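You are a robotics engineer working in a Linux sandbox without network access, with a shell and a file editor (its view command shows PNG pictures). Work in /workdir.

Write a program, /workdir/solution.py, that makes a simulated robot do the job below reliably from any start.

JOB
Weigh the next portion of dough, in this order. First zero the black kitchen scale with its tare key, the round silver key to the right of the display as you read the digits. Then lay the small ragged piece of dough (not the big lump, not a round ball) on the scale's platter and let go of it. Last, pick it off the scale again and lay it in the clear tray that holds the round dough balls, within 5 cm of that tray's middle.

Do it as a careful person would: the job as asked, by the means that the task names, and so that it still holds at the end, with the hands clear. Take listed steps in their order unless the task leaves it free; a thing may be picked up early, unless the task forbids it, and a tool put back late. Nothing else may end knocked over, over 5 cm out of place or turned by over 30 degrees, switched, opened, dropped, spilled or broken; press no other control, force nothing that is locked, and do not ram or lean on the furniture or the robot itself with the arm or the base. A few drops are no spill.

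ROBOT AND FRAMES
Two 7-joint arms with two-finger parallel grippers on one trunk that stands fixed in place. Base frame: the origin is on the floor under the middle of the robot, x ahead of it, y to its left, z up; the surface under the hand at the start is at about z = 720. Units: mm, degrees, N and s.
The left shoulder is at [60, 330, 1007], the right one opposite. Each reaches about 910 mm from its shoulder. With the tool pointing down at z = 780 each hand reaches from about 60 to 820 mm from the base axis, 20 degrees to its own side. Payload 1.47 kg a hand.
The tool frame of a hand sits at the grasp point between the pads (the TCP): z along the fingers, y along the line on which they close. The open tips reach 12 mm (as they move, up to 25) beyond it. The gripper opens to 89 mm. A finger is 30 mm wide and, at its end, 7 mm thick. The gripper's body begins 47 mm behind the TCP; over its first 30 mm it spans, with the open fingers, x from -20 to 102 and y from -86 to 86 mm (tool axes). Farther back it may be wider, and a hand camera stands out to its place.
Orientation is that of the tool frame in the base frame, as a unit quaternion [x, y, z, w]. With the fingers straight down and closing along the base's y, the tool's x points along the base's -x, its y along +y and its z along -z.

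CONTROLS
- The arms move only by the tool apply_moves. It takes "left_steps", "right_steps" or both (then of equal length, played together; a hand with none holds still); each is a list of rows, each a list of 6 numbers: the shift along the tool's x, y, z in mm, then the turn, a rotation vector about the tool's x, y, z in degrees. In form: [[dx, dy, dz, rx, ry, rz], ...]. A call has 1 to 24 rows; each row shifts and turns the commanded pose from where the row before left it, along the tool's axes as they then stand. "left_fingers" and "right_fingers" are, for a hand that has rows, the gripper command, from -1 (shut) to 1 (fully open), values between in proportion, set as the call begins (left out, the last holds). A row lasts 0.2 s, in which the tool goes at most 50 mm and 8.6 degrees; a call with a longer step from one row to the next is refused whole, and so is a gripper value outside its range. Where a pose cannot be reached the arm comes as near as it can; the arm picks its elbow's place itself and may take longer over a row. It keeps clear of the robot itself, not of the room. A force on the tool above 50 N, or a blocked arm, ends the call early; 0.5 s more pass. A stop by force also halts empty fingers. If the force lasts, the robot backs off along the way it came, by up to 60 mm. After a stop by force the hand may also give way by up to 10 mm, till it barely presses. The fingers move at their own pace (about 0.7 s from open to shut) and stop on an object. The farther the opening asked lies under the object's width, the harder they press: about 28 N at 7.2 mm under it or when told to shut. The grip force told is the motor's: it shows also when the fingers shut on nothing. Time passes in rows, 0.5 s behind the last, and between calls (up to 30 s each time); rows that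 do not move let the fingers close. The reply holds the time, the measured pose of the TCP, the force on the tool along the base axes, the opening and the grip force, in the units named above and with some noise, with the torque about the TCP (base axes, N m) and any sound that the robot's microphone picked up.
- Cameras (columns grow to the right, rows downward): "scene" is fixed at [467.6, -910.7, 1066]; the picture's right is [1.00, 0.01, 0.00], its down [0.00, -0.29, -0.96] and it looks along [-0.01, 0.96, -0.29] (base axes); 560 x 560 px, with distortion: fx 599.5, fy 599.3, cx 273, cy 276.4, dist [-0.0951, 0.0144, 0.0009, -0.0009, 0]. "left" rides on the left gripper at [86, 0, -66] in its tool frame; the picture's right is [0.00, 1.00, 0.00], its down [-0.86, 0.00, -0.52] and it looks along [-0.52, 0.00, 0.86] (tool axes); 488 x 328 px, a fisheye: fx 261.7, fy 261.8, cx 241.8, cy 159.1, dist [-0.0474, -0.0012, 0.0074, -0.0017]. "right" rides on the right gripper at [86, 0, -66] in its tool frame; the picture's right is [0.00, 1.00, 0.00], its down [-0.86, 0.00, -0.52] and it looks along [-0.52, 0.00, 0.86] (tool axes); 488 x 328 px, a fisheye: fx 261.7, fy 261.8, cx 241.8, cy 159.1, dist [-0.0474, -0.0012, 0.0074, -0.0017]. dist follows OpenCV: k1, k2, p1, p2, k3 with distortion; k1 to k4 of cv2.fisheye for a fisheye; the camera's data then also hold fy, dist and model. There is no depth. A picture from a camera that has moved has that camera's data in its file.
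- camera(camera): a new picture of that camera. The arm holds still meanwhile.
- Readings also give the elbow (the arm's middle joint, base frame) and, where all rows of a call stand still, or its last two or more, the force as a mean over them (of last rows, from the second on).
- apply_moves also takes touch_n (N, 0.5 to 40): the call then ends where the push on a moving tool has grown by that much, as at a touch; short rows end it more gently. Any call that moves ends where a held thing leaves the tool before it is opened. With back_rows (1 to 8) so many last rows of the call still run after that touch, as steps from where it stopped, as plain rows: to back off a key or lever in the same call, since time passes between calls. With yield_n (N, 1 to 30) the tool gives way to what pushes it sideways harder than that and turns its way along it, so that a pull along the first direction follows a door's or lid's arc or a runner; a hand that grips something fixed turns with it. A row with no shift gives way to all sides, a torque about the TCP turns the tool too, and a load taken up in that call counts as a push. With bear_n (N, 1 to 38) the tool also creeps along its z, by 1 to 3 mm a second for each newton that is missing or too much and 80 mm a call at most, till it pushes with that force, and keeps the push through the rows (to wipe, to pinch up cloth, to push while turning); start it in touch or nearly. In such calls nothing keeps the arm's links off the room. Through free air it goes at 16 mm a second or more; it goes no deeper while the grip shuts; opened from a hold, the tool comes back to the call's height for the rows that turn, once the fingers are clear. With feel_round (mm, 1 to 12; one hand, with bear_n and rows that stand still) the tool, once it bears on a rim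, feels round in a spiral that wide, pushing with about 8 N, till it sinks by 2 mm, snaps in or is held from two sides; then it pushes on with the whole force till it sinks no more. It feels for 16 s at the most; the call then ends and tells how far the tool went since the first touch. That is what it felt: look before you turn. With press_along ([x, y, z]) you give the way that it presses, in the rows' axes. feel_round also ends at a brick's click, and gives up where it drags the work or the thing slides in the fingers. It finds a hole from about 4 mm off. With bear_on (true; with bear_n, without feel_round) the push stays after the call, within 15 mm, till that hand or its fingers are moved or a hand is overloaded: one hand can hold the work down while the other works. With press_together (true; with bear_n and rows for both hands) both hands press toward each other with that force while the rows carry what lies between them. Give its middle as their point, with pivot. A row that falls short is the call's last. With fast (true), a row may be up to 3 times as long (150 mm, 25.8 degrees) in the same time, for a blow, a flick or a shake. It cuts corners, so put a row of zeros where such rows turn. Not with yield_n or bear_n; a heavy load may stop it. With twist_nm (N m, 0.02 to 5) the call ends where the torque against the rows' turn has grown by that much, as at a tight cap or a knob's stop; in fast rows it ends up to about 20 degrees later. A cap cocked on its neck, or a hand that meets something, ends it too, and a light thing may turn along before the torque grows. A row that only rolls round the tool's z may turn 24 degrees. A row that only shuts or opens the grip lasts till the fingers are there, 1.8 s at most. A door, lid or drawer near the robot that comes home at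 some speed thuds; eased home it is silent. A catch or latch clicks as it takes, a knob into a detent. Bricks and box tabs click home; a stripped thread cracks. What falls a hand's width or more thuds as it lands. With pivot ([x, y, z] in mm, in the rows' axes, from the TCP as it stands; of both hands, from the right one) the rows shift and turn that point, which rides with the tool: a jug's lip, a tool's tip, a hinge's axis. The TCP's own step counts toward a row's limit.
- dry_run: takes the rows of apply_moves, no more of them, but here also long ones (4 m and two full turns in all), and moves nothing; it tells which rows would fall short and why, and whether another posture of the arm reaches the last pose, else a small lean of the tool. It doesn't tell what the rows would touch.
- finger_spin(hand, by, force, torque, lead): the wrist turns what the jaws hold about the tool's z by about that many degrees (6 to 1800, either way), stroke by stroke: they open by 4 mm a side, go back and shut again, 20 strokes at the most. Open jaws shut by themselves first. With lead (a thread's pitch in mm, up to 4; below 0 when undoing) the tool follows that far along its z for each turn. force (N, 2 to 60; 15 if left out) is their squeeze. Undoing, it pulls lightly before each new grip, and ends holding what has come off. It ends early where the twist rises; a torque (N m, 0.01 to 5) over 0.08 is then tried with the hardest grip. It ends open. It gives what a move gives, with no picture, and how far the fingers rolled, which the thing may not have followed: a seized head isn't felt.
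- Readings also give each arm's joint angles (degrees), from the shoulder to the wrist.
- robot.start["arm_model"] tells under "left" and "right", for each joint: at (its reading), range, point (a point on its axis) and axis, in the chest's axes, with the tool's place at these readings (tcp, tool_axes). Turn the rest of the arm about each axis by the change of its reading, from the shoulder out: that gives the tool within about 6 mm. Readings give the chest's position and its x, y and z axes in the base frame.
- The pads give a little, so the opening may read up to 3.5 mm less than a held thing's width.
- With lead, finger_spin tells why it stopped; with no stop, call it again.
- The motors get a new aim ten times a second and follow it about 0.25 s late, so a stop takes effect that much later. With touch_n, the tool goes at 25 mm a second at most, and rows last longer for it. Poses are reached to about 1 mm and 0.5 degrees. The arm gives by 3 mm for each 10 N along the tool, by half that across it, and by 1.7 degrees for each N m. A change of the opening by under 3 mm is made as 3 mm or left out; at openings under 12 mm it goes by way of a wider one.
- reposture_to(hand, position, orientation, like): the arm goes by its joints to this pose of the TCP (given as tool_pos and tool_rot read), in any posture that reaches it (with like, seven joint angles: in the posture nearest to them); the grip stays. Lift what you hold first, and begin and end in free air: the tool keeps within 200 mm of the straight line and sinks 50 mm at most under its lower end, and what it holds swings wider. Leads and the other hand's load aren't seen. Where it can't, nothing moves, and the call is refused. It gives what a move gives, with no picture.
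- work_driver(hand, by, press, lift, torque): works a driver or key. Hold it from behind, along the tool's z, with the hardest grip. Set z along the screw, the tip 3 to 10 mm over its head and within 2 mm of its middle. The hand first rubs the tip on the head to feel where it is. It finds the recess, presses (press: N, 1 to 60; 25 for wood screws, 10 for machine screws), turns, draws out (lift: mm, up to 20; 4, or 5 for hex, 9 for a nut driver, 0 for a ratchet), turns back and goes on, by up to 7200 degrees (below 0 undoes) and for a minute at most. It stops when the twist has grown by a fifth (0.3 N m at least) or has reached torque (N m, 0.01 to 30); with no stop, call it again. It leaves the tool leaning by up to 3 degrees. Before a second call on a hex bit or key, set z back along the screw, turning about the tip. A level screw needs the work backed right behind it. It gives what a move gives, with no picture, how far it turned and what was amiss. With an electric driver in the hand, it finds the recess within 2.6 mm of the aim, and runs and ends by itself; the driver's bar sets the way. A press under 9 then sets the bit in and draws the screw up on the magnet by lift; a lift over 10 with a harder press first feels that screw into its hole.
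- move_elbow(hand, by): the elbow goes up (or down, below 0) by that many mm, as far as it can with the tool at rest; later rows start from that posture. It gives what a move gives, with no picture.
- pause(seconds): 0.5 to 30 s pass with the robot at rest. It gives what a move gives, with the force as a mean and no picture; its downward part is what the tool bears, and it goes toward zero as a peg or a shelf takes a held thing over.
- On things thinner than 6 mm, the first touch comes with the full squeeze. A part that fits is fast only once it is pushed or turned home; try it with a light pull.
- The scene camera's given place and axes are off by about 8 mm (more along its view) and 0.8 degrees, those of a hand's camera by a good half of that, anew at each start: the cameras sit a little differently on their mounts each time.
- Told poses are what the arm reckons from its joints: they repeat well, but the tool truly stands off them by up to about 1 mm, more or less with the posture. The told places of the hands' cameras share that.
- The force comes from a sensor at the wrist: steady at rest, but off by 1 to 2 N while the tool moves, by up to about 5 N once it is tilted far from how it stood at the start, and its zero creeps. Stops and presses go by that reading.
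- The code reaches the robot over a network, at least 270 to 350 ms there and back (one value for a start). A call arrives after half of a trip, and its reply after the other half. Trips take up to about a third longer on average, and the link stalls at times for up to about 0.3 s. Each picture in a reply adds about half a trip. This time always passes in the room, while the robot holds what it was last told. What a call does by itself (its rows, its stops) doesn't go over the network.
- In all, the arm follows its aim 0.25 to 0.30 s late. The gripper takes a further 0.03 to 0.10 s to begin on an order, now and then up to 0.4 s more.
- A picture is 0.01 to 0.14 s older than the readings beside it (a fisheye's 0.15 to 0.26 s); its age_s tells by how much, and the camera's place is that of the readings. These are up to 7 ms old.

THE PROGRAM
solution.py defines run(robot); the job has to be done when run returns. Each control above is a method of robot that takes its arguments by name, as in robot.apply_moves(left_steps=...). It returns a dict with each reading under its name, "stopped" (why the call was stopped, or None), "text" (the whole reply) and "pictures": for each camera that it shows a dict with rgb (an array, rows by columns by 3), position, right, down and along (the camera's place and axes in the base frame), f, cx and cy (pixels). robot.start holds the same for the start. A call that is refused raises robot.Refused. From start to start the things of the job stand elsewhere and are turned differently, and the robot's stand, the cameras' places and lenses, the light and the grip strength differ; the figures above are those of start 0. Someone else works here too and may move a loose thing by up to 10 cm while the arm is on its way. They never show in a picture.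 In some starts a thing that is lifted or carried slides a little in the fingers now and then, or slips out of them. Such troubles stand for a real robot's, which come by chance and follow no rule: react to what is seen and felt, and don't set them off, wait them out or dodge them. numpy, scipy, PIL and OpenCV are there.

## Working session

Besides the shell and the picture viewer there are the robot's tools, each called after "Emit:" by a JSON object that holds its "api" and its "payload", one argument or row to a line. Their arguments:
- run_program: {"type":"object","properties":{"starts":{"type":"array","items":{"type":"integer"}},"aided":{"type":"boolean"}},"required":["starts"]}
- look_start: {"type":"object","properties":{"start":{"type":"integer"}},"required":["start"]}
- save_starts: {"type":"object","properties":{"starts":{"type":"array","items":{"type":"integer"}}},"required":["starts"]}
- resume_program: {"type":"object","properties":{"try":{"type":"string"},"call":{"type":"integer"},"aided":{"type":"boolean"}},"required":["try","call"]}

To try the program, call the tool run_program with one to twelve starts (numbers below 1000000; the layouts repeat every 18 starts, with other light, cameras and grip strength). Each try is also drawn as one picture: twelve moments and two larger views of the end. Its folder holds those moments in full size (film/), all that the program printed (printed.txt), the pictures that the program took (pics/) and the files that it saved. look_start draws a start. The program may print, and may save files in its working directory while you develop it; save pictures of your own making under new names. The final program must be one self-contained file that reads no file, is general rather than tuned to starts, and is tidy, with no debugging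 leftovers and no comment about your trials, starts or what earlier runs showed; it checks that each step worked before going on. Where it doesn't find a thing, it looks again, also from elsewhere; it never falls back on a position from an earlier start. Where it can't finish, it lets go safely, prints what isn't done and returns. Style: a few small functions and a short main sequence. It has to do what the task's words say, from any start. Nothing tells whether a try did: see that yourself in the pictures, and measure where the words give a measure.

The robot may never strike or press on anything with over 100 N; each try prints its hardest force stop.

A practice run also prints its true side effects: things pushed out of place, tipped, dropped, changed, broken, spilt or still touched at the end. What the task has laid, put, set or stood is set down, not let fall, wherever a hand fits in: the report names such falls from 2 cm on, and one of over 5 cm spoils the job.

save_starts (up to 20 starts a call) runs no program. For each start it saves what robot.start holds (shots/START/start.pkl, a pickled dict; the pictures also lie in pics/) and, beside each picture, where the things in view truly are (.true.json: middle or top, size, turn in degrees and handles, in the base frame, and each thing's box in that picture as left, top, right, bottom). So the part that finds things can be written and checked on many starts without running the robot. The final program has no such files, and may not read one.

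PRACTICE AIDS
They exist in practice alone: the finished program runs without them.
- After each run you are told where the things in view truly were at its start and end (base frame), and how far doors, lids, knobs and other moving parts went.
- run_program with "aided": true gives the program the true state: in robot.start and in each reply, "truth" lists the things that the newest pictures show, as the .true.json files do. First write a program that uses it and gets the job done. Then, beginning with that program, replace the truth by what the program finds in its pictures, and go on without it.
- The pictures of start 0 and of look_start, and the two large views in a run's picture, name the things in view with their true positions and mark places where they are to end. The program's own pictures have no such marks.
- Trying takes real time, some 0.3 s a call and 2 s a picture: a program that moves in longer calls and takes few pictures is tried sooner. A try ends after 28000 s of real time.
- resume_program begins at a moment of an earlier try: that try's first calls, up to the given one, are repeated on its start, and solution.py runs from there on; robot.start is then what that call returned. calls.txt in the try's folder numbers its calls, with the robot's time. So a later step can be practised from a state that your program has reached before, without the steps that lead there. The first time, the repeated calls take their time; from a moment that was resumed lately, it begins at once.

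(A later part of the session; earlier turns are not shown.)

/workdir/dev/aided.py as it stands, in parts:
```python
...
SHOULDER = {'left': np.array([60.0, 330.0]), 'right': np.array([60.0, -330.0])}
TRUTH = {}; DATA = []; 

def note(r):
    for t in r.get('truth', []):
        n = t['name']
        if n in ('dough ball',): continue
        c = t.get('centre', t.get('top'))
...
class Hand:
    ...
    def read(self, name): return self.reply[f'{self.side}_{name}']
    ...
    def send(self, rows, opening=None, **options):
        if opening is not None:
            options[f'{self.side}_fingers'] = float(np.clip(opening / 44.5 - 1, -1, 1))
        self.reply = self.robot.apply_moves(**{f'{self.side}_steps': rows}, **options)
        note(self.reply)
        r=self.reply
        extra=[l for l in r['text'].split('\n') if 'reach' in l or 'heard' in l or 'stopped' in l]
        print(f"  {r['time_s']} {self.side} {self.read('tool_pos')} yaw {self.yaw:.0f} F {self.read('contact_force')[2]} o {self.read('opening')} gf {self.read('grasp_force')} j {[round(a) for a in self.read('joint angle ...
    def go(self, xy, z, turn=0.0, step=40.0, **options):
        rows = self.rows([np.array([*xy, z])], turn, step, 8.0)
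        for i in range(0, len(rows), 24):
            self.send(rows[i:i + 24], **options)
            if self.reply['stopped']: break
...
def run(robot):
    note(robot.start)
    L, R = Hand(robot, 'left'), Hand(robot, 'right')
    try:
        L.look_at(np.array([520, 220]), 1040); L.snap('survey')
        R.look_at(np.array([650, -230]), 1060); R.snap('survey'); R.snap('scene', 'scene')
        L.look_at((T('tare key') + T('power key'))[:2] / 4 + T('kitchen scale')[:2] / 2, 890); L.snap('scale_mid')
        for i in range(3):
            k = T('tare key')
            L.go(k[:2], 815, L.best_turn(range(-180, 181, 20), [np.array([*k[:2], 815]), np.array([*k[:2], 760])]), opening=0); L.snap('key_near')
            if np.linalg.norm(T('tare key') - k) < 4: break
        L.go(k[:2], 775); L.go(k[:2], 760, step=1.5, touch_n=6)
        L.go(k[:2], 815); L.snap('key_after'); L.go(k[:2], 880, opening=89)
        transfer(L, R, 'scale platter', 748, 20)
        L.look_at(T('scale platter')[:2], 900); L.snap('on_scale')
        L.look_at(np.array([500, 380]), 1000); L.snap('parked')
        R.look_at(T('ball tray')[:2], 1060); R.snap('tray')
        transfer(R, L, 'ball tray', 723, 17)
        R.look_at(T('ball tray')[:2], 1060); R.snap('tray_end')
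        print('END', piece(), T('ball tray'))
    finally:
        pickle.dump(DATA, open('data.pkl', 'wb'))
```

```bash
cd /workdir; ls runs runs/*_start6; cat runs/*_start6/printed.txt | cut -c1-230
```

```text
runs:
002_start0
003_start7
004_start7
005_start7
006_start7
007_start0
007_start6

runs/007_start6:
calls.txt
data.pkl
film
film.png
pics
printed.txt
solution.py
  2.2 left [452.9, 276.4, 1039.8] yaw -40 F 0.5 o 88.9 gf 0.0 j [-13, -17, 18, 122, 5, 74, 143] ez 1302.2 piece [449.0, 322.0, 727.0]
  5.2 right [558.7, -196.9, 1059.2] yaw -20 F 0.2 o 88.9 gf 0.1 j [18, 7, -3, 93, 1, 80, -145] ez 1290.9 piece [449.0, 322.0, 727.0]
  8.9 left [403.4, 166.9, 890.0] yaw -60 F -0.1 o 88.9 gf 0.0 j [-4, -12, 28, 142, 8, 49, 139] ez 1303.1 piece [449.0, 322.0, 727.0]
  11.7 left [378.0, 102.9, 815.1] yaw -60 F 0.3 o 0.0 gf 22.8 j [-1, 1, 36, 145, -1, 35, 157] ez 1298.9 piece [449.0, 322.0, 727.0]
  13.6 left [376.6, 103.6, 774.8] yaw -60 F 0.3 o 0.0 gf 22.9 j [0, 9, 34, 146, -11, 28, 164] ez 1290.1 piece [449.0, 322.0, 727.0]
  16.5 left [377.8, 102.8, 765.5] yaw -60 F 3.5 o 0.0 gf 21.6 j [2, 11, 32, 145, -14, 26, 166] ez 1286.0 piece [449.0, 322.0, 727.0] heard: click stopped in row 10 (left hand): the force on the tool changed by as much as was asked
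  17.9 left [376.3, 103.0, 814.2] yaw -60 F 0.3 o 0.0 gf 22.3 j [-1, 0, 36, 145, 0, 34, 156] ez 1300.1 piece [449.0, 322.0, 727.0]
  19.9 left [377.3, 102.9, 880.2] yaw -60 F 0.2 o 88.9 gf 0.0 j [0, -10, 35, 141, 8, 47, 150] ez 1303.0 piece [449.0, 322.0, 727.0]
  22.9 left [441.5, 336.1, 880.2] yaw -60 F 0.3 o 88.9 gf 0.0 j [-14, -10, 13, 142, 3, 47, 117] ez 1304.0 piece [449.0, 322.0, 727.0]
  25.7 left [449.3, 321.4, 799.5] yaw -63 F 0.4 o 51.7 gf 0.1 j [-14, 3, 15, 145, -2, 32, 120] ez 1297.0 piece [449.0, 322.0, 727.0]
  27.5 left [449.6, 321.9, 770.5] yaw -63 F 0.3 o 51.7 gf 0.0 j [-13, 8, 14, 146, -4, 26, 121] ez 1290.0 piece [449.0, 322.0, 727.0]
  29.7 left [448.8, 322.6, 746.5] yaw -63 F 0.5 o 51.7 gf 0.1 j [-12, 12, 12, 146, -7, 22, 123] ez 1282.1 piece [449.0, 322.0, 727.0]
  31.8 left [448.7, 322.7, 746.8] yaw -63 F 0.6 o 20.1 gf 1.1 j [-12, 12, 12, 146, -7, 22, 123] ez 1282.1 piece [449.0, 322.0, 728.0]
  34.3 left [448.7, 321.9, 789.7] yaw -63 F 0.2 o 19.8 gf 0.7 j [-13, 5, 14, 146, -2, 30, 119] ez 1295.1 piece [449.0, 321.0, 771.0]
  37.7 left [480.7, 149.3, 790.0] yaw -63 F 0.0 o 19.8 gf 0.3 j [1, 16, 22, 131, -10, 35, 147] ez 1275.0 piece [481.0, 148.0, 771.0]
  42.1 left [480.8, 149.2, 772.5] yaw -63 F 0.8 o 20.1 gf 0.2 j [2, 18, 21, 131, -13, 32, 149] ez 1269.0 piece [481.0, 148.0, 755.0] stopped in row 8 (left hand): the force on the tool changed by as much as was asked; the c
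  43.4 left [480.8, 149.3, 772.5] yaw -63 F 0.2 o 49.8 gf 0.0 j [2, 18, 21, 131, -13, 32, 149] ez 1269.0 piece [481.0, 148.0, 756.0]
  45.2 left [480.3, 149.2, 828.3] yaw -63 F -0.1 o 50.2 gf 0.0 j [0, 11, 23, 130, -6, 40, 144] ez 1285.9 piece [481.0, 148.0, 756.0]
  47.1 left [480.7, 149.9, 879.2] yaw -63 F -0.3 o 88.9 gf 0.0 j [0, 5, 24, 127, -2, 48, 142] ez 1295.0 piece [481.0, 148.0, 756.0]
  48.7 left [470.0, 172.3, 900.0] yaw -63 F -0.4 o 88.9 gf 0.2 j [-1, -1, 22, 130, 0, 51, 137] ez 1301.1 piece [481.0, 148.0, 756.0]
  53.1 left [469.5, 440.6, 1000.1] yaw -63 F 0.1 o 88.9 gf 0.1 j [-16, -10, 1, 122, 0, 68, 101] ez 1305.1 piece [481.0, 148.0, 756.0]
  55.8 right [475.9, -119.2, 1059.6] yaw -20 F -0.4 o 88.9 gf 0.1 j [24, -3, 3, 105, 0, 78, -133] ez 1301.9 piece [481.0, 148.0, 756.0]
  60.5 right [466.3, 154.5, 882.3] yaw -20 F 0.1 o 88.9 gf 0.1 j [41, 37, 12, 80, -8, 64, -106] ez 1211.1 piece [481.0, 148.0, 756.0]
  64.4 right [480.6, 148.0, 826.9] yaw -61 F 0.0 o 52.1 gf 0.0 j [47, 40, 2, 83, -2, 57, -70] ez 1195.9 piece [481.0, 148.0, 756.0]
  66.3 right [480.5, 147.0, 796.9] yaw -61 F -0.4 o 52.1 gf 0.1 j [47, 43, 3, 83, -2, 54, -70] ez 1184.1 piece [481.0, 148.0, 756.0]
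  68.5 right [481.5, 148.9, 776.4] yaw -61 F 0.0 o 52.1 gf 0.1 j [47, 46, 3, 83, -2, 52, -70] ez 1175.1 piece [481.0, 148.0, 756.0]
  70.7 right [481.4, 148.9, 776.5] yaw -61 F 0.0 o 17.1 gf 1.3 j [47, 46, 2, 82, -3, 52, -69] ez 1173.9 piece [481.0, 148.0, 756.0]
  72.6 right [480.7, 148.0, 790.0] yaw -61 F -0.3 o 17.1 gf 0.7 j [47, 44, 3, 84, -2, 52, -69] ez 1183.1 piece [481.0, 147.0, 769.0]
  77.4 right [565.8, -152.9, 788.3] yaw -61 F -0.5 o 17.1 gf 0.7 j [20, 27, -1, 113, 1, 41, -101] ez 1244.9 piece [566.0, -154.0, 768.0]
  83.3 right [566.7, -152.3, 750.9] yaw -61 F 0.2 o 17.1 gf 0.5 j [20, 31, -1, 113, 1, 35, -101] ez 1229.9 piece [567.0, -153.0, 732.0] stopped in row 16 (right hand): the force on the tool changed by as much as was asked; the
  84.9 right [566.7, -152.2, 751.0] yaw -61 F -0.5 o 50.2 gf 0.0 j [20, 31, -1, 113, 1, 35, -101] ez 1229.8 piece [567.0, -153.0, 732.0]
  86.7 right [567.1, -152.3, 803.1] yaw -61 F -0.3 o 50.2 gf 0.0 j [20, 25, 0, 112, 0, 43, -100] ez 1249.2 piece [567.0, -153.0, 732.0]
  88.7 right [566.4, -152.9, 879.4] yaw -61 F -0.4 o 88.9 gf 0.0 j [19, 18, 0, 109, 0, 54, -100] ez 1269.1 piece [567.0, -153.0, 732.0]
  91.3 right [519.2, -67.3, 1059.2] yaw -61 F -0.5 o 88.9 gf 0.1 j [25, 10, 5, 90, -1, 80, -89] ez 1287.0 piece [567.0, -153.0, 732.0]
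END (array([ 567., -153.,  732.]), -56.387583455124) [ 567. -152.  728.]
```

```bash
cd /workdir; python3 - <<'E'
s=open('dev/aided.py').read()
s=s.replace("TRUTH = {}; DATA = []; ","TRUTH = {}; DATA = []\nimport builtins\ndef print(*a):\n    with open('log.txt','a') as f: builtins.print(*a,file=f)\n    if not str(a[0]).startswith('  '): builtins.print(*a)\n")
s=s.replace("L.go(k[:2], 760, step=1.5, touch_n=6)","L.go(k[:2], 760, step=1.5, touch_n=2.5); L.send([[0,0,1.75,0,0,0]]*2)")
open('dev/aided.py','w').write(s)
E
cp dev/aided.py solution.py
```

```text
(no output)
```

Emit:
{"api": "run_program", "payload": {
  "starts": [1,2,3,4,5,8,9,11,14,15],
  "aided": true
}}

```text
start 1: the program ran to its end; ended at 87 s after 81 calls; force stops 0; side effects: none; picture: runs/008_start1/film.png
truly, at the start (base frame, mm): tare key middle [377.0, 53.0, 741.0], slid to -0.0 (shut 0.0, open 2.0); torn dough piece middle [449.0, 272.0, 727.0]; scale platter top [480.0, 100.0, 748.0], turned -90.0 degrees; free part of the ball tray top [758.0, -199.0, 723.0], turned 8.0 degrees; ball tray middle [762.0, -234.0, 728.0], turned 8.0 degrees; power key middle [377.0, 147.0, 741.0], slid to -0.0 (shut 0.0, open 2.0); dough ball middle [661.0, -372.0, 735.0]; dough ball middle [690.0, -369.0, 735.0]; kitchen scale middle [450.0, 100.0, 734.0], turned -90.0 degrees; dough ball middle [720.0, -365.0, 735.0]; dough ball middle [749.0, -361.0, 735.0]; dough ball middle [663.0, -403.0, 735.0]; dough ball middle [779.0, -356.0, 735.0]; dough ball middle [693.0, -399.0, 735.0]; dough ball middle [723.0, -395.0, 735.0]; dough ball middle [808.0, -351.0, 735.0]
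truly, at the end (base frame, mm): tare key middle [377.0, 53.0, 741.0], slid to -0.0 (shut 0.0, open 2.0); torn dough piece middle [760.0, -234.0, 732.0]; scale platter top [480.0, 100.0, 748.0], turned -90.0 degrees; free part of the ball tray top [758.0, -199.0, 723.0], turned 8.0 degrees; ball tray middle [762.0, -234.0, 728.0], turned 8.0 degrees; dough ball middle [779.0, -356.0, 735.0]; dough ball middle [749.0, -361.0, 735.0]; dough ball middle [720.0, -365.0, 735.0]; dough ball middle [808.0, -351.0, 735.0]; dough ball middle [690.0, -369.0, 735.0]; dough ball middle [838.0, -346.0, 735.0]; dough ball middle [661.0, -372.0, 735.0]; dough ball middle [867.0, -340.0, 735.0]; dough ball middle [752.0, -391.0, 735.0]; dough ball middle [782.0, -387.0, 735.0]; dough ball middle [723.0, -395.0, 735.0]
truly, parts that move: tare key slides from 0 (shut) to 2 (open) mm: -0 at the start, -0 to 1.5 on the way, -0 at the end; power key slides from 0 (shut) to 2 (open) mm: -0 at the start, -0 to -0 on the way, -0 at the end
END (array([ 760., -234.,  732.]), -58.45990963586122) [ 762. -234.  728.]

start 2: the program ran to its end; ended at 86 s after 84 calls; force stops 0; side effects: none; picture: runs/008_start2/film.png
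truly, at the start (base frame, mm): tare key middle [377.0, 53.0, 741.0], slid to -0.0 (shut 0.0, open 2.0); torn dough piece middle [449.0, 272.0, 727.0]; scale platter top [480.0, 100.0, 748.0], turned -90.0 degrees; free part of the ball tray top [747.0, -41.0, 723.0], turned -3.0 degrees; dough ball middle [620.0, -194.0, 735.0]; dough ball middle [650.0, -195.0, 735.0]; dough ball middle [617.0, -224.0, 735.0]; dough ball middle [648.0, -226.0, 735.0]; kitchen scale middle [450.0, 100.0, 734.0], turned -90.0 degrees; dough ball middle [680.0, -197.0, 735.0]; dough ball middle [677.0, -228.0, 735.0]; dough ball middle [710.0, -198.0, 735.0]; ball tray middle [745.0, -76.0, 728.0], turned -3.0 degrees; dough ball middle [707.0, -229.0, 735.0]; dough ball middle [740.0, -199.0, 735.0]; power key middle [377.0, 147.0, 741.0], slid to -0.0 (shut 0.0, open 2.0)
truly, at the end (base frame, mm): tare key middle [377.0, 53.0, 741.0], slid to -0.0 (shut 0.0, open 2.0); torn dough piece middle [738.0, -72.0, 732.0]; scale platter top [481.0, 100.0, 748.0], turned -90.0 degrees; free part of the ball tray top [747.0, -41.0, 723.0], turned -3.0 degrees; ball tray middle [745.0, -76.0, 728.0], turned -3.0 degrees; dough ball middle [740.0, -199.0, 735.0]; dough ball middle [710.0, -198.0, 735.0]; dough ball middle [680.0, -197.0, 735.0]; dough ball middle [769.0, -200.0, 735.0]; dough ball middle [650.0, -195.0, 735.0]; dough ball middle [800.0, -200.0, 735.0]; dough ball middle [707.0, -229.0, 735.0]; dough ball middle [737.0, -230.0, 735.0]; dough ball middle [620.0, -194.0, 735.0]; dough ball middle [829.0, -199.0, 735.0]; dough ball middle [677.0, -228.0, 735.0]
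truly, parts that move: tare key slides from 0 (shut) to 2 (open) mm: -0 at the start, -0 to 1.5 on the way, -0 at the end; power key slides from 0 (shut) to 2 (open) mm: -0 at the start, -0 to -0 on the way, -0 at the end
END (array([738., -72., 732.]), -61.91850880773866) [745. -76. 728.]

start 3: the program ran to its end; ended at 89 s after 75 calls; force stops 0; side effects: none; picture: runs/008_start3/film.png
truly, at the start (base frame, mm): tare key middle [377.0, 53.0, 741.0], slid to -0.0 (shut 0.0, open 2.0); torn dough piece middle [449.0, 272.0, 727.0]; scale platter top [480.0, 100.0, 748.0], turned -90.0 degrees; free part of the ball tray top [641.0, -256.0, 723.0], turned 75.0 degrees; ball tray middle [675.0, -265.0, 728.0], turned 75.0 degrees; power key middle [377.0, 147.0, 741.0], slid to -0.0 (shut 0.0, open 2.0); kitchen scale middle [450.0, 100.0, 734.0], turned -90.0 degrees; dough ball middle [795.0, -295.0, 735.0]; dough ball middle [801.0, -267.0, 735.0]; dough ball middle [788.0, -325.0, 735.0]; dough ball middle [808.0, -237.0, 735.0]; dough ball middle [780.0, -353.0, 735.0]; dough ball middle [814.0, -208.0, 735.0]; dough ball middle [772.0, -383.0, 735.0]; dough ball middle [820.0, -178.0, 735.0]; dough ball middle [824.0, -305.0, 735.0]
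truly, at the end (base frame, mm): tare key middle [377.0, 53.0, 741.0], slid to -0.0 (shut 0.0, open 2.0); torn dough piece middle [675.0, -265.0, 732.0]; scale platter top [481.0, 100.0, 748.0], turned -90.0 degrees; free part of the ball tray top [641.0, -256.0, 723.0], turned 75.0 degrees; dough lump middle [746.0, 355.0, 746.0]; power key middle [377.0, 147.0, 741.0], slid to -0.0 (shut 0.0, open 2.0); ball tray middle [675.0, -265.0, 728.0], turned 75.0 degrees; kitchen scale middle [451.0, 100.0, 734.0], turned -90.0 degrees; dough tray middle [753.0, 324.0, 728.0], turned 88.0 degrees; dough ball middle [814.0, -208.0, 735.0]; dough ball middle [808.0, -237.0, 735.0]; dough ball middle [820.0, -178.0, 735.0]; dough ball middle [801.0, -267.0, 735.0]; dough ball middle [795.0, -295.0, 735.0]; dough ball middle [788.0, -325.0, 735.0]; dough ball middle [847.0, -218.0, 735.0]
truly, parts that move: tare key slides from 0 (shut) to 2 (open) mm: -0 at the start, -0 to 1.5 on the way, -0 at the end; power key slides from 0 (shut) to 2 (open) mm: -0 at the start, -0 to -0 on the way, -0 at the end
END (array([ 675., -265.,  732.]), -61.289336361806214) [ 675. -265.  728.]

start 4: the program ran to its end; ended at 97 s after 81 calls; force stops 0; side effects: none; picture: runs/008_start4/film.png
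truly, at the start (base frame, mm): tare key middle [377.0, 53.0, 741.0], slid to -0.0 (shut 0.0, open 2.0); torn dough piece middle [449.0, 272.0, 727.0]; scale platter top [480.0, 100.0, 748.0], turned -90.0 degrees; free part of the ball tray top [697.0, -312.0, 723.0], turned 128.0 degrees; power key middle [377.0, 147.0, 741.0], slid to -0.0 (shut 0.0, open 2.0); kitchen scale middle [450.0, 100.0, 734.0], turned -90.0 degrees; dough lump middle [746.0, 355.0, 746.0]; dough tray middle [753.0, 324.0, 728.0], turned 88.0 degrees; dough ball middle [745.0, -123.0, 735.0]; dough ball middle [764.0, -146.0, 735.0]; ball tray middle [725.0, -291.0, 728.0], turned 128.0 degrees; dough ball middle [773.0, -103.0, 735.0]; dough ball middle [784.0, -168.0, 735.0]; dough ball middle [792.0, -126.0, 735.0]
truly, at the end (base frame, mm): tare key middle [377.0, 53.0, 741.0], slid to -0.0 (shut 0.0, open 2.0); torn dough piece middle [726.0, -292.0, 731.0]; scale platter top [481.0, 100.0, 748.0], turned -90.0 degrees; free part of the ball tray top [697.0, -312.0, 723.0], turned 128.0 degrees; dough lump middle [746.0, 355.0, 746.0]; dough ball middle [764.0, -146.0, 735.0]; dough ball middle [745.0, -123.0, 735.0]; dough ball middle [784.0, -168.0, 735.0]; power key middle [377.0, 147.0, 741.0], slid to -0.0 (shut 0.0, open 2.0); dough ball middle [804.0, -192.0, 735.0]; ball tray middle [725.0, -291.0, 728.0], turned 128.0 degrees; kitchen scale middle [451.0, 100.0, 734.0], turned -90.0 degrees; dough ball middle [792.0, -126.0, 735.0]; dough tray middle [753.0, 324.0, 728.0], turned 88.0 degrees; dough ball middle [773.0, -103.0, 735.0]; dough ball middle [822.0, -215.0, 735.0]
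truly, parts that move: tare key slides from 0 (shut) to 2 (open) mm: -0 at the start, -0 to 1.5 on the way, -0 at the end; power key slides from 0 (shut) to 2 (open) mm: -0 at the start, -0 to -0 on the way, -0 at the end
END (array([ 726., -292.,  731.]), -58.49852516558038) [ 725. -291.  728.]

start 5: the program ran to its end; ended at 90 s after 81 calls; force stops 0; side effects: none; picture: runs/008_start5/film.png
truly, at the start (base frame, mm): tare key middle [427.0, 103.0, 741.0], slid to -0.0 (shut 0.0, open 2.0); torn dough piece middle [499.0, 322.0, 727.0]; scale platter top [530.0, 150.0, 748.0], turned -90.0 degrees; free part of the ball tray top [739.0, -235.0, 723.0], turned 78.0 degrees; power key middle [427.0, 197.0, 741.0], slid to -0.0 (shut 0.0, open 2.0); kitchen scale middle [500.0, 150.0, 734.0], turned -90.0 degrees
truly, at the end (base frame, mm): tare key middle [427.0, 103.0, 741.0], slid to -0.0 (shut 0.0, open 2.0); torn dough piece middle [774.0, -242.0, 732.0]; scale platter top [531.0, 150.0, 748.0], turned -90.0 degrees; free part of the ball tray top [739.0, -235.0, 723.0], turned 78.0 degrees; ball tray middle [773.0, -243.0, 728.0], turned 78.0 degrees; dough ball middle [899.0, -238.0, 735.0]; dough ball middle [894.0, -267.0, 735.0]; dough ball middle [905.0, -209.0, 735.0]; dough ball middle [888.0, -297.0, 735.0]; dough ball middle [909.0, -179.0, 735.0]; dough ball middle [883.0, -326.0, 735.0]; dough ball middle [913.0, -149.0, 735.0]; dough ball middle [930.0, -245.0, 734.0]; dough ball middle [924.0, -275.0, 735.0]; dough ball middle [876.0, -355.0, 735.0]; dough ball middle [936.0, -217.0, 734.0]
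truly, parts that move: tare key slides from 0 (shut) to 2 (open) mm: -0 at the start, -0 to 1.5 on the way, -0 at the end; power key slides from 0 (shut) to 2 (open) mm: -0 at the start, -0 to -0 on the way, -0 at the end
END (array([ 774., -242.,  732.]), -57.857857522850075) [ 773. -243.  728.]

start 8: the program ran to its end; ended at 86 s after 75 calls; force stops 0; side effects: none; picture: runs/008_start8/film.png
truly, at the start (base frame, mm): tare key middle [377.0, 53.0, 741.0], slid to -0.0 (shut 0.0, open 2.0); torn dough piece middle [449.0, 272.0, 727.0]; scale platter top [480.0, 100.0, 748.0], turned -90.0 degrees; free part of the ball tray top [640.0, -302.0, 723.0], turned -153.0 degrees; dough ball middle [542.0, -175.0, 735.0]; dough ball middle [516.0, -189.0, 735.0]; dough ball middle [568.0, -161.0, 735.0]; dough ball middle [490.0, -204.0, 735.0]; dough ball middle [595.0, -147.0, 735.0]; dough ball middle [529.0, -146.0, 734.0]; dough ball middle [502.0, -159.0, 734.0]; dough ball middle [555.0, -132.0, 735.0]; ball tray middle [624.0, -271.0, 728.0], turned -153.0 degrees; dough ball middle [463.0, -219.0, 735.0]; dough ball middle [476.0, -173.0, 735.0]; dough ball middle [621.0, -133.0, 735.0]
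truly, at the end (base frame, mm): tare key middle [378.0, 53.0, 741.0], slid to -0.0 (shut 0.0, open 2.0); torn dough piece middle [624.0, -271.0, 732.0]; scale platter top [481.0, 100.0, 748.0], turned -90.0 degrees; free part of the ball tray top [640.0, -302.0, 723.0], turned -153.0 degrees; dough ball middle [568.0, -161.0, 735.0]; dough ball middle [542.0, -175.0, 735.0]; dough ball middle [595.0, -147.0, 735.0]; dough ball middle [555.0, -132.0, 735.0]; dough ball middle [516.0, -189.0, 735.0]; dough ball middle [529.0, -146.0, 734.0]; dough ball middle [582.0, -118.0, 735.0]; dough ball middle [621.0, -133.0, 735.0]; dough ball middle [502.0, -159.0, 734.0]; dough lump middle [746.0, 355.0, 746.0]; dough ball middle [490.0, -204.0, 735.0]; dough ball middle [609.0, -105.0, 735.0]
truly, parts that move: tare key slides from 0 (shut) to 2 (open) mm: -0 at the start, -0 to 1.5 on the way, -0 at the end; power key slides from 0 (shut) to 2 (open) mm: -0 at the start, -0 to -0 on the way, -0 at the end
END (array([ 624., -271.,  732.]), -59.25634460333471) [ 624. -271.  728.]

start 9: the program ran to its end; ended at 89 s after 75 calls; force stops 0; side effects: none; picture: runs/008_start9/film.png
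truly, at the start (base frame, mm): tare key middle [427.0, 3.0, 741.0], slid to -0.0 (shut 0.0, open 2.0); torn dough piece middle [499.0, 222.0, 727.0]; scale platter top [530.0, 50.0, 748.0], turned -90.0 degrees; free part of the ball tray top [637.0, -378.0, 723.0], turned 98.0 degrees; ball tray middle [672.0, -373.0, 728.0], turned 98.0 degrees; kitchen scale middle [500.0, 50.0, 734.0], turned -90.0 degrees; power key middle [427.0, 97.0, 741.0], slid to -0.0 (shut 0.0, open 2.0); dough ball middle [772.0, -237.0, 735.0]; dough ball middle [778.0, -267.0, 735.0]; dough lump middle [796.0, 305.0, 746.0]; dough ball middle [784.0, -296.0, 735.0]; dough ball middle [789.0, -326.0, 735.0]; dough tray middle [803.0, 274.0, 728.0], turned 88.0 degrees; dough ball middle [794.0, -355.0, 735.0]; dough ball middle [807.0, -233.0, 735.0]; dough ball middle [812.0, -263.0, 735.0]
truly, at the end (base frame, mm): tare key middle [427.0, 3.0, 741.0], slid to -0.0 (shut 0.0, open 2.0); torn dough piece middle [673.0, -374.0, 732.0]; scale platter top [531.0, 50.0, 748.0], turned -90.0 degrees; free part of the ball tray top [637.0, -378.0, 723.0], turned 98.0 degrees; ball tray middle [672.0, -373.0, 728.0], turned 98.0 degrees; power key middle [427.0, 97.0, 741.0], slid to -0.0 (shut 0.0, open 2.0); dough ball middle [778.0, -267.0, 735.0]; dough ball middle [772.0, -237.0, 735.0]; dough ball middle [784.0, -296.0, 735.0]; dough ball middle [789.0, -326.0, 735.0]; dough lump middle [796.0, 305.0, 746.0]; dough ball middle [794.0, -355.0, 735.0]; dough ball middle [812.0, -263.0, 735.0]; dough ball middle [807.0, -233.0, 735.0]; dough ball middle [817.0, -293.0, 734.0]; kitchen scale middle [501.0, 50.0, 734.0], turned -90.0 degrees
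truly, parts that move: tare key slides from 0 (shut) to 2 (open) mm: -0 at the start, -0 to 1.5 on the way, -0 at the end; power key slides from 0 (shut) to 2 (open) mm: -0 at the start, -0 to -0 on the way, -0 at the end
END (array([ 673., -374.,  732.]), -63.23681095806641) [ 672. -373.  728.]

start 11: the program ran to its end; ended at 93 s after 81 calls; force stops 0; side effects: none; picture: runs/008_start11/film.png
truly, at the start (base frame, mm): tare key middle [377.0, 103.0, 741.0], slid to -0.0 (shut 0.0, open 2.0); torn dough piece middle [449.0, 322.0, 727.0]; scale platter top [481.0, 150.0, 748.0], turned -90.0 degrees; free part of the ball tray top [736.0, -263.0, 723.0], turned -174.0 degrees; dough ball middle [600.0, -87.0, 735.0]; dough ball middle [601.0, -122.0, 735.0]; power key middle [377.0, 197.0, 741.0], slid to -0.0 (shut 0.0, open 2.0); dough ball middle [629.0, -84.0, 735.0]; dough ball middle [632.0, -118.0, 735.0]; kitchen scale middle [451.0, 150.0, 734.0], turned -90.0 degrees; dough ball middle [659.0, -80.0, 734.0]; dough ball middle [661.0, -113.0, 735.0]; dough ball middle [691.0, -109.0, 735.0]; dough ball middle [689.0, -78.0, 734.0]; dough ball middle [720.0, -105.0, 735.0]; dough ball middle [718.0, -74.0, 735.0]
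truly, at the end (base frame, mm): tare key middle [377.0, 103.0, 741.0], slid to -0.0 (shut 0.0, open 2.0); torn dough piece middle [732.0, -228.0, 731.0]; scale platter top [481.0, 150.0, 748.0], turned -90.0 degrees; free part of the ball tray top [736.0, -263.0, 723.0], turned -174.0 degrees; kitchen scale middle [451.0, 150.0, 734.0], turned -90.0 degrees; power key middle [377.0, 197.0, 741.0], slid to -0.0 (shut 0.0, open 2.0); dough ball middle [691.0, -109.0, 735.0]; dough ball middle [661.0, -113.0, 735.0]; dough ball middle [720.0, -105.0, 735.0]; dough ball middle [632.0, -118.0, 735.0]; dough ball middle [689.0, -78.0, 734.0]; dough ball middle [660.0, -80.0, 734.0]; dough ball middle [718.0, -74.0, 735.0]; dough ball middle [750.0, -102.0, 735.0]; dough ball middle [629.0, -84.0, 735.0]; dough ball middle [601.0, -122.0, 735.0]
truly, parts that move: tare key slides from 0 (shut) to 2 (open) mm: -0 at the start, -0 to 1.5 on the way, -0 at the end; power key slides from 0 (shut) to 2 (open) mm: -0 at the start, -0 to -0 on the way, -0 at the end
END (array([ 732., -228.,  731.]), -58.71078439473945) [ 733. -228.  728.]

start 14: the program crashed; ended at 20 s after 19 calls; force stops 0; side effects: none; picture: runs/008_start14/film.png
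truly, at the start (base frame, mm): tare key middle [377.0, 103.0, 741.0], slid to -0.0 (shut 0.0, open 2.0); torn dough piece middle [449.0, 322.0, 727.0]; scale platter top [481.0, 150.0, 748.0], turned -90.0 degrees; free part of the ball tray top [686.0, -301.0, 723.0], turned 179.0 degrees; dough ball middle [568.0, -147.0, 735.0]; dough ball middle [570.0, -111.0, 735.0]; dough ball middle [598.0, -145.0, 735.0]; dough ball middle [600.0, -111.0, 735.0]; dough ball middle [628.0, -144.0, 735.0]; dough ball middle [630.0, -111.0, 734.0]; dough lump middle [746.0, 405.0, 746.0]; kitchen scale middle [451.0, 150.0, 734.0], turned -90.0 degrees; power key middle [377.0, 197.0, 741.0], slid to -0.0 (shut 0.0, open 2.0); dough ball middle [658.0, -143.0, 735.0]; dough ball middle [659.0, -112.0, 734.0]; dough tray middle [753.0, 374.0, 728.0], turned 88.0 degrees
truly, at the end (base frame, mm): tare key middle [377.0, 103.0, 741.0], slid to -0.0 (shut 0.0, open 2.0); torn dough piece middle [449.0, 322.0, 727.0]; scale platter top [481.0, 150.0, 748.0], turned -90.0 degrees; free part of the ball tray top [686.0, -301.0, 723.0], turned 179.0 degrees; power key middle [377.0, 197.0, 741.0], slid to -0.0 (shut 0.0, open 2.0); kitchen scale middle [451.0, 150.0, 734.0], turned -90.0 degrees; dough ball middle [570.0, -111.0, 735.0]; dough ball middle [568.0, -147.0, 735.0]; dough ball middle [598.0, -145.0, 735.0]; dough ball middle [628.0, -144.0, 735.0]; dough ball middle [600.0, -111.0, 735.0]; dough ball middle [630.0, -111.0, 734.0]; dough ball middle [658.0, -143.0, 735.0]; dough ball middle [659.0, -112.0, 734.0]; dough ball middle [688.0, -142.0, 735.0]; dough ball middle [689.0, -111.0, 735.0]
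truly, parts that move: tare key slides from 0 (shut) to 2 (open) mm: -0 at the start, -0 to 1.5 on the way, -0 at the end; power key slides from 0 (shut) to 2 (open) mm: -0 at the start, -0 to -0 on the way, -0 at the end
Traceback (most recent call last):
  File "solution.py", line 129, in run
    transfer(L, R, 'scale platter', 748, 20)
    ~~~~~~~~^^^^^^^^^^^^^^^^^^^^^^^^^^^^^^^^
  File "solution.py", line 97, in transfer
    p, ang = piece(); base = 748 if p[2] > 748 else 723 if np.linalg.norm(p[:2]-T('ball tray')[:2])<150 else 720
                                                                                ~^^^^^^^^^^^^^
  File "solution.py", line 93, in T
    def T(n): return np.array(TRUTH[n].get('centre', TRUTH[n].get('top')), float)
                              ~~~~~^^^
KeyError: 'ball tray'

start 15: the program ran to its end; ended at 86 s after 75 calls; force stops 0; side effects: none; picture: runs/008_start15/film.png
truly, at the start (base frame, mm): tare key middle [427.0, 53.0, 741.0], slid to -0.0 (shut 0.0, open 2.0); torn dough piece middle [499.0, 272.0, 727.0]; scale platter top [530.0, 100.0, 748.0], turned -90.0 degrees; free part of the ball tray top [681.0, -261.0, 723.0], turned -33.0 degrees; power key middle [427.0, 147.0, 741.0], slid to -0.0 (shut 0.0, open 2.0); kitchen scale middle [500.0, 100.0, 734.0], turned -90.0 degrees; ball tray middle [662.0, -291.0, 728.0], turned -33.0 degrees; dough ball middle [495.0, -330.0, 735.0]; dough ball middle [520.0, -346.0, 735.0]; dough ball middle [545.0, -363.0, 735.0]; dough ball middle [570.0, -379.0, 735.0]; dough ball middle [477.0, -354.0, 735.0]; dough ball middle [502.0, -371.0, 735.0]; dough ball middle [595.0, -395.0, 735.0]; dough ball middle [527.0, -388.0, 735.0]; dough ball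 middle [552.0, -404.0, 735.0]
truly, at the end (base frame, mm): tare key middle [427.0, 53.0, 741.0], slid to -0.0 (shut 0.0, open 2.0); torn dough piece middle [659.0, -291.0, 732.0]; scale platter top [531.0, 100.0, 748.0], turned -90.0 degrees; free part of the ball tray top [681.0, -261.0, 723.0], turned -33.0 degrees; power key middle [427.0, 147.0, 741.0], slid to -0.0 (shut 0.0, open 2.0); kitchen scale middle [501.0, 100.0, 734.0], turned -90.0 degrees; ball tray middle [662.0, -291.0, 728.0], turned -33.0 degrees; dough ball middle [520.0, -346.0, 735.0]; dough ball middle [545.0, -363.0, 735.0]; dough ball middle [495.0, -330.0, 735.0]; dough lump middle [796.0, 355.0, 746.0]; dough ball middle [570.0, -379.0, 735.0]; dough ball middle [595.0, -395.0, 735.0]; dough ball middle [502.0, -371.0, 735.0]; dough ball middle [527.0, -388.0, 735.0]; dough ball middle [477.0, -354.0, 735.0]
truly, parts that move: tare key slides from 0 (shut) to 2 (open) mm: -0 at the start, -0 to 1.5 on the way, -0 at the end; power key slides from 0 (shut) to 2 (open) mm: -0 at the start, -0 to -0 on the way, -0 at the end
END (array([ 659., -291.,  732.]), -58.71078439473945) [ 662. -291.  728.]
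```

```bash
cd /workdir; cat > dev/data.py <<'E'
import pickle,glob,cv2,numpy as np,json
def load(pattern='runs/*/data.pkl'):
    out=[]
    for f in sorted(glob.glob(pattern)):
        D=pickle.load(open(f,'rb'))
        full={}
        for d in D: 
            for k,v in d['truth'].items(): full.setdefault(k,v)
        for d in D:
            d['pic']['rgb']=cv2.imdecode(d['pic']['png'],1); d['run']=f.split('/')[1]
            d['truth']={**full,**d['truth']}
            out.append(d)
    return out
E
python3 - <<'E'
import sys; sys.path.insert(0,'dev')
from data import *
D=load()
import itertools
for run,g in itertools.groupby(D,lambda d:d['run']):
    print(run,[ (d['tag'][:3],*np.round(np.array(d['truth']['torn dough piece']['centre'])-d['pos']).astype(int).tolist()) for d in g if d['tag'] in('lifted','carried')])
S=[d for d in D if d['run']=='008_start4' and d['side']!='scene']
ims=[]
for d in S:
    i=np.ascontiguousarray(d['pic']['rgb'][...,::-1]); cv2.putText(i,d['tag']+' '+d['side'],(60,16),0,.6,(0,255,255),2); ims.append(cv2.resize(i,None,fx=.7,fy=.7,interpolation=cv2.INTER_AREA))
while len(ims)%5: ims.append(ims[0]*0)
cv2.imwrite('/tmp/m.png',np.vstack([np.hstack(ims[k:k+5]) for k in range(0,len(ims),5)]))
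E
grep -h "reach\|dry" runs/008*/log.txt | cut -c1-260 | head -12
```

```text
007_start0 [('lif', -1, -1, -19), ('car', -1, 0, -20), ('lif', 0, 0, -18), ('car', 0, 0, -20)]
007_start6 [('lif', 0, -1, -19), ('car', 0, -1, -18), ('lif', 0, -1, -21), ('car', 0, 0, -20)]
008_start1 [('lif', -1, 0, -20), ('car', -1, 0, -19), ('lif', 0, 1, -19), ('car', -1, 0, -19)]
008_start11 [('lif', 0, -1, -18), ('car', -1, -1, -19), ('lif', 0, 0, -19), ('car', 0, 1, -19)]
008_start14 []
008_start15 [('lif', 0, 0, -20), ('car', -1, 0, -20), ('lif', 0, 0, -19), ('car', 0, -1, -19)]
008_start2 [('lif', 0, 1, -20), ('car', -1, 0, -19), ('lif', 0, 0, -19), ('car', 0, 0, -19)]
008_start3 [('lif', 0, 1, -20), ('car', -1, 1, -19), ('lif', 0, -1, -20), ('car', 0, 0, -20)]
008_start4 [('lif', 0, 0, -19), ('car', -1, 1, -19), ('lif', 0, -1, -19), ('car', 0, -1, -20)]
008_start5 [('lif', -1, -1, -19), ('car', 0, -1, -19), ('lif', -1, -1, -18), ('car', -1, -1, -18)]
008_start8 [('lif', -1, 0, -20), ('car', 0, 1, -20), ('lif', -1, 0, -20), ('car', 0, 1, -20)]
008_start9 [('lif', 0, -1, -19), ('car', 0, -2, -19), ('lif', -1, 0, -20), ('car', 0, -1, -19)]
   dry 0 right hand would fall short: row 1 (row 1: the arm is stretched; short by 61.0 mm and 0.0 degrees; no clear posture reaches the last pose from here; i
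   dry -20 right hand would fall short: row 1 (row 1: the arm is stretched; short by 61.0 mm and 6.0 degrees; no clear posture reaches the last pose from here; i
   dry -40 right hand would fall short: row 1 (row 1: the arm is stretched; short by 61.0 mm and 12.0 degrees; no clear posture reaches the last pose from here; 
   dry -60 right hand would fall short: row 1 (row 1: the arm is stretched; short by 60.0 mm and 18.0 degrees; no clear posture reaches the last pose from here; 
   dry 0 right hand would fall short: row 1 (row 1: the arm is stretched; short by 146.0 mm and 0.0 degrees; no clear posture reaches the last pose from here; 
   dry -20 right hand would fall short: row 1 (row 1: the arm is stretched; short by 145.0 mm and 16.0 degrees; no clear posture reaches the last pose from here;
   dry 20 right hand would fall short: row 1 (row 1: the arm is stretched; short by 143.0 mm and 16.0 degrees; no clear posture reaches the last pose from here;
   dry -40 right hand would fall short: row 1 (row 1: the arm is stretched; short by 144.0 mm and 32.0 degrees; no clear posture reaches the last pose from here;
  86.4 right [735.5, -192.3, 969.8] yaw -60 F -0.4 o 88.8 gf 0.0 j [8, 58, 14, 29, -12, 93, -105] ez 1118.9 piece [760.0, -234.0, 732.0] right hand out of reach, approached as far as the arm can: row 4 (row 4: the arm is stretc
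   dry 0 right hand would fall short: row 1 (row 1: the arm is stretched; short by 30.0 mm and 0.0 degrees; no clear posture reaches the last pose from here; i
   dry -20 right hand would fall short: row 1 (row 1: the arm is stretched; short by 30.0 mm and 3.0 degrees; no clear posture reaches the last pose from here; i
   dry -40 right hand would fall short: row 1 (row 1: the arm is stretched; short by 30.0 mm and 7.0 degrees; no clear posture reaches the last pose from here; i
```

View /tmp/m.png

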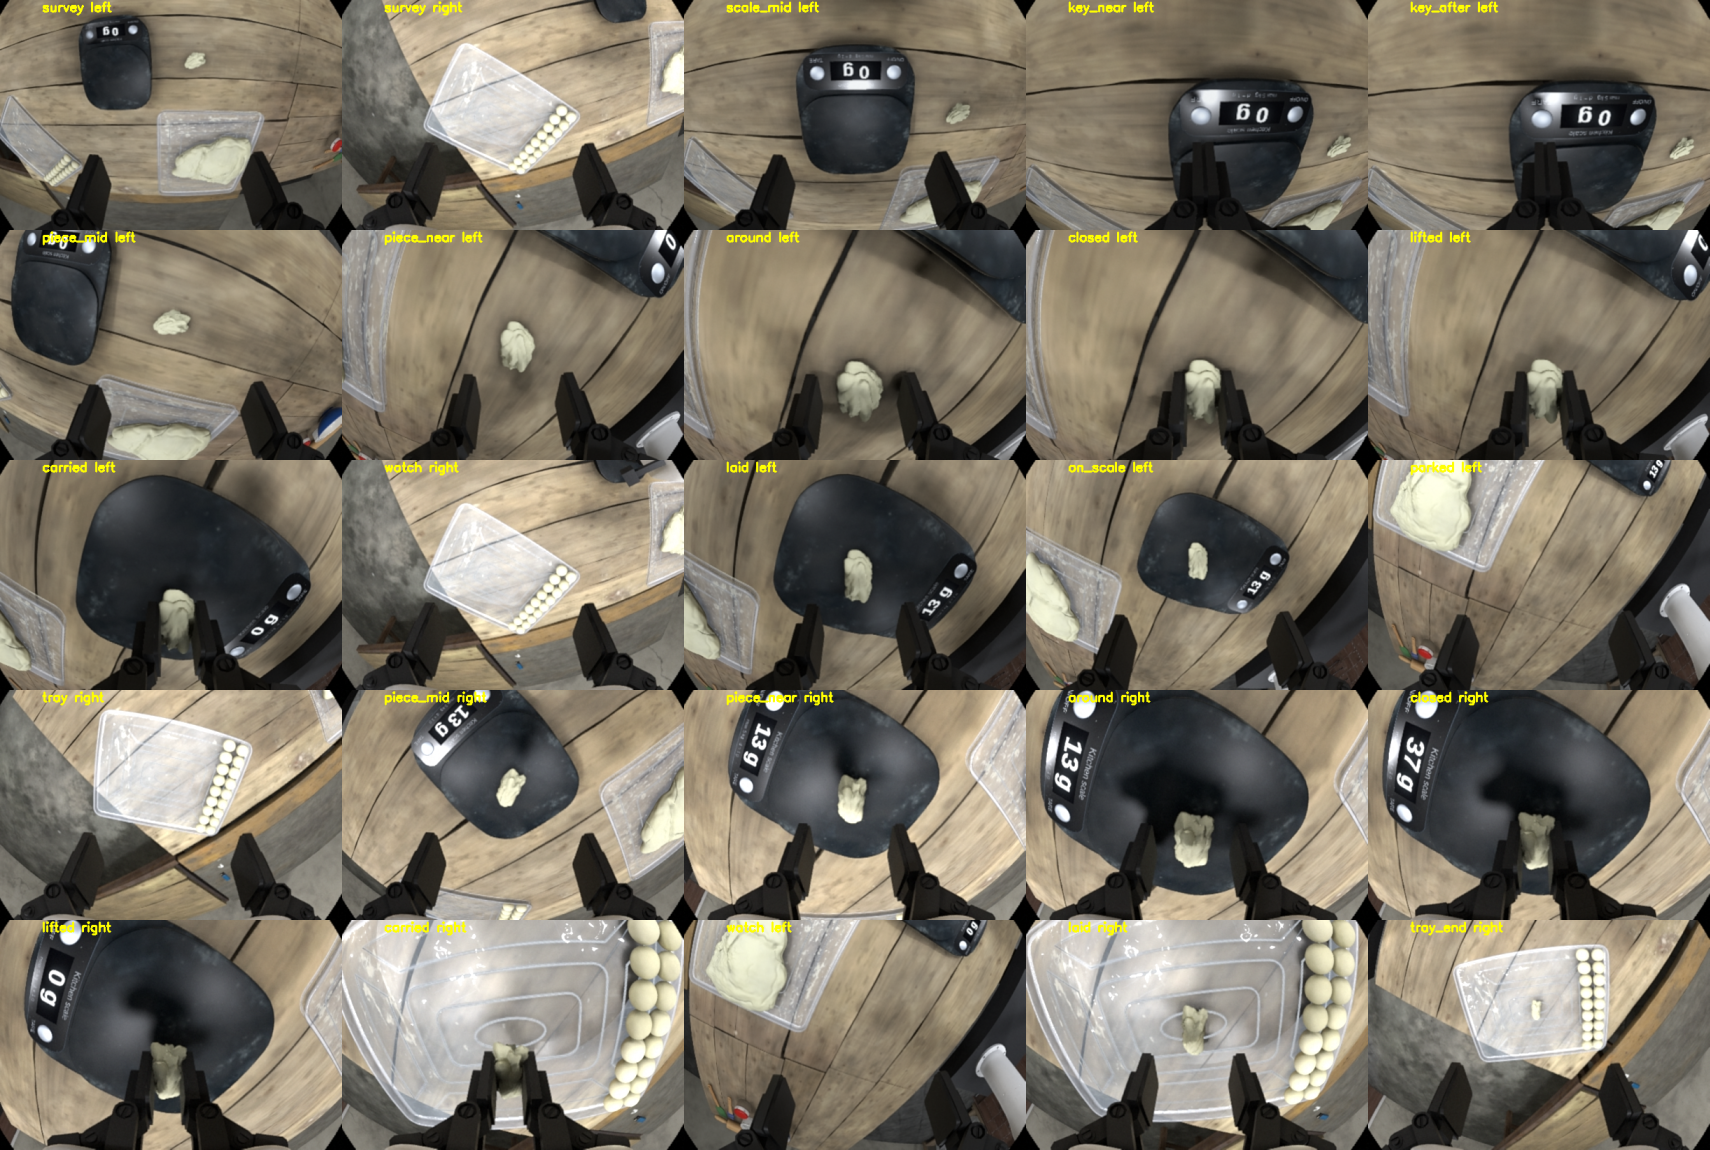

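Emit:
{"api": "save_starts", "payload": {
  "starts": [18,19,20,21,22,23,24,25,26,27,28,29,30,31,32,33,34,35,36,37]
}}

```text
shots/18: start.pkl, pics/000_scene.true.json, pics/000_right.true.json, pics/000_left.true.json
shots/19: start.pkl, pics/000_scene.true.json, pics/000_right.true.json, pics/000_left.true.json
shots/20: start.pkl, pics/000_scene.true.json, pics/000_right.true.json, pics/000_left.true.json
shots/21: start.pkl, pics/000_scene.true.json, pics/000_right.true.json, pics/000_left.true.json
shots/22: start.pkl, pics/000_scene.true.json, pics/000_right.true.json, pics/000_left.true.json
shots/23: start.pkl, pics/000_scene.true.json, pics/000_right.true.json, pics/000_left.true.json
shots/24: start.pkl, pics/000_scene.true.json, pics/000_right.true.json, pics/000_left.true.json
shots/25: start.pkl, pics/000_scene.true.json, pics/000_right.true.json, pics/000_left.true.json
shots/26: start.pkl, pics/000_scene.true.json, pics/000_right.true.json, pics/000_left.true.json
shots/27: start.pkl, pics/000_scene.true.json, pics/000_right.true.json, pics/000_left.true.json
shots/28: start.pkl, pics/000_scene.true.json, pics/000_right.true.json, pics/000_left.true.json
shots/29: start.pkl, pics/000_scene.true.json, pics/000_right.true.json, pics/000_left.true.json
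shots/30: start.pkl, pics/000_scene.true.json, pics/000_right.true.json, pics/000_left.true.json
shots/31: start.pkl, pics/000_scene.true.json, pics/000_right.true.json, pics/000_left.true.json
shots/32: start.pkl, pics/000_scene.true.json, pics/000_right.true.json, pics/000_left.true.json
shots/33: start.pkl, pics/000_scene.true.json, pics/000_right.true.json, pics/000_left.true.json
shots/34: start.pkl, pics/000_scene.true.json, pics/000_right.true.json, pics/000_left.true.json
shots/35: start.pkl, pics/000_scene.true.json, pics/000_right.true.json, pics/000_left.true.json
shots/36: start.pkl, pics/000_scene.true.json, pics/000_right.true.json, pics/000_left.true.json
shots/37: start.pkl, pics/000_scene.true.json, pics/000_right.true.json, pics/000_left.true.json
```

Emit:
{"api": "save_starts", "payload": {
  "starts": [38,39,40,41,42,43,44,45,46,47,48,49,50,51,52,53,54,55,56,57]
}}

```text
shots/38: start.pkl, pics/000_scene.true.json, pics/000_right.true.json, pics/000_left.true.json
shots/39: start.pkl, pics/000_scene.true.json, pics/000_right.true.json, pics/000_left.true.json
shots/40: start.pkl, pics/000_scene.true.json, pics/000_right.true.json, pics/000_left.true.json
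shots/41: start.pkl, pics/000_scene.true.json, pics/000_right.true.json, pics/000_left.true.json
shots/42: start.pkl, pics/000_scene.true.json, pics/000_right.true.json, pics/000_left.true.json
shots/43: start.pkl, pics/000_scene.true.json, pics/000_right.true.json, pics/000_left.true.json
shots/44: start.pkl, pics/000_scene.true.json, pics/000_right.true.json, pics/000_left.true.json
shots/45: start.pkl, pics/000_scene.true.json, pics/000_right.true.json, pics/000_left.true.json
shots/46: start.pkl, pics/000_scene.true.json, pics/000_right.true.json, pics/000_left.true.json
shots/47: start.pkl, pics/000_scene.true.json, pics/000_right.true.json, pics/000_left.true.json
shots/48: start.pkl, pics/000_scene.true.json, pics/000_right.true.json, pics/000_left.true.json
shots/49: start.pkl, pics/000_scene.true.json, pics/000_right.true.json, pics/000_left.true.json
shots/50: start.pkl, pics/000_scene.true.json, pics/000_right.true.json, pics/000_left.true.json
shots/51: start.pkl, pics/000_scene.true.json, pics/000_right.true.json, pics/000_left.true.json
shots/52: start.pkl, pics/000_scene.true.json, pics/000_right.true.json, pics/000_left.true.json
shots/53: start.pkl, pics/000_scene.true.json, pics/000_right.true.json, pics/000_left.true.json
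shots/54: start.pkl, pics/000_scene.true.json, pics/000_right.true.json, pics/000_left.true.json
shots/55: start.pkl, pics/000_scene.true.json, pics/000_right.true.json, pics/000_left.true.json
shots/56: start.pkl, pics/000_scene.true.json, pics/000_right.true.json, pics/000_left.true.json
shots/57: start.pkl, pics/000_scene.true.json, pics/000_right.true.json, pics/000_left.true.json
```

Emit:
{"api": "save_starts", "payload": {
  "starts": [58,59,60,61,62,63,64,65,66,67,68,69,70,71,72,73,74,75,76,77]
}}

```text
shots/58: start.pkl, pics/000_scene.true.json, pics/000_right.true.json, pics/000_left.true.json
shots/59: start.pkl, pics/000_scene.true.json, pics/000_right.true.json, pics/000_left.true.json
shots/60: start.pkl, pics/000_scene.true.json, pics/000_right.true.json, pics/000_left.true.json
shots/61: start.pkl, pics/000_scene.true.json, pics/000_right.true.json, pics/000_left.true.json
shots/62: start.pkl, pics/000_scene.true.json, pics/000_right.true.json, pics/000_left.true.json
shots/63: start.pkl, pics/000_scene.true.json, pics/000_right.true.json, pics/000_left.true.json
shots/64: start.pkl, pics/000_scene.true.json, pics/000_right.true.json, pics/000_left.true.json
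shots/65: start.pkl, pics/000_scene.true.json, pics/000_right.true.json, pics/000_left.true.json
shots/66: start.pkl, pics/000_scene.true.json, pics/000_right.true.json, pics/000_left.true.json
shots/67: start.pkl, pics/000_scene.true.json, pics/000_right.true.json, pics/000_left.true.json
shots/68: start.pkl, pics/000_scene.true.json, pics/000_right.true.json, pics/000_left.true.json
shots/69: start.pkl, pics/000_scene.true.json, pics/000_right.true.json, pics/000_left.true.json
shots/70: start.pkl, pics/000_scene.true.json, pics/000_right.true.json, pics/000_left.true.json
shots/71: start.pkl, pics/000_scene.true.json, pics/000_right.true.json, pics/000_left.true.json
shots/72: start.pkl, pics/000_scene.true.json, pics/000_right.true.json, pics/000_left.true.json
shots/73: start.pkl, pics/000_scene.true.json, pics/000_right.true.json, pics/000_left.true.json
shots/74: start.pkl, pics/000_scene.true.json, pics/000_right.true.json, pics/000_left.true.json
shots/75: start.pkl, pics/000_scene.true.json, pics/000_right.true.json, pics/000_left.true.json
shots/76: start.pkl, pics/000_scene.true.json, pics/000_right.true.json, pics/000_left.true.json
shots/77: start.pkl, pics/000_scene.true.json, pics/000_right.true.json, pics/000_left.true.json
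```

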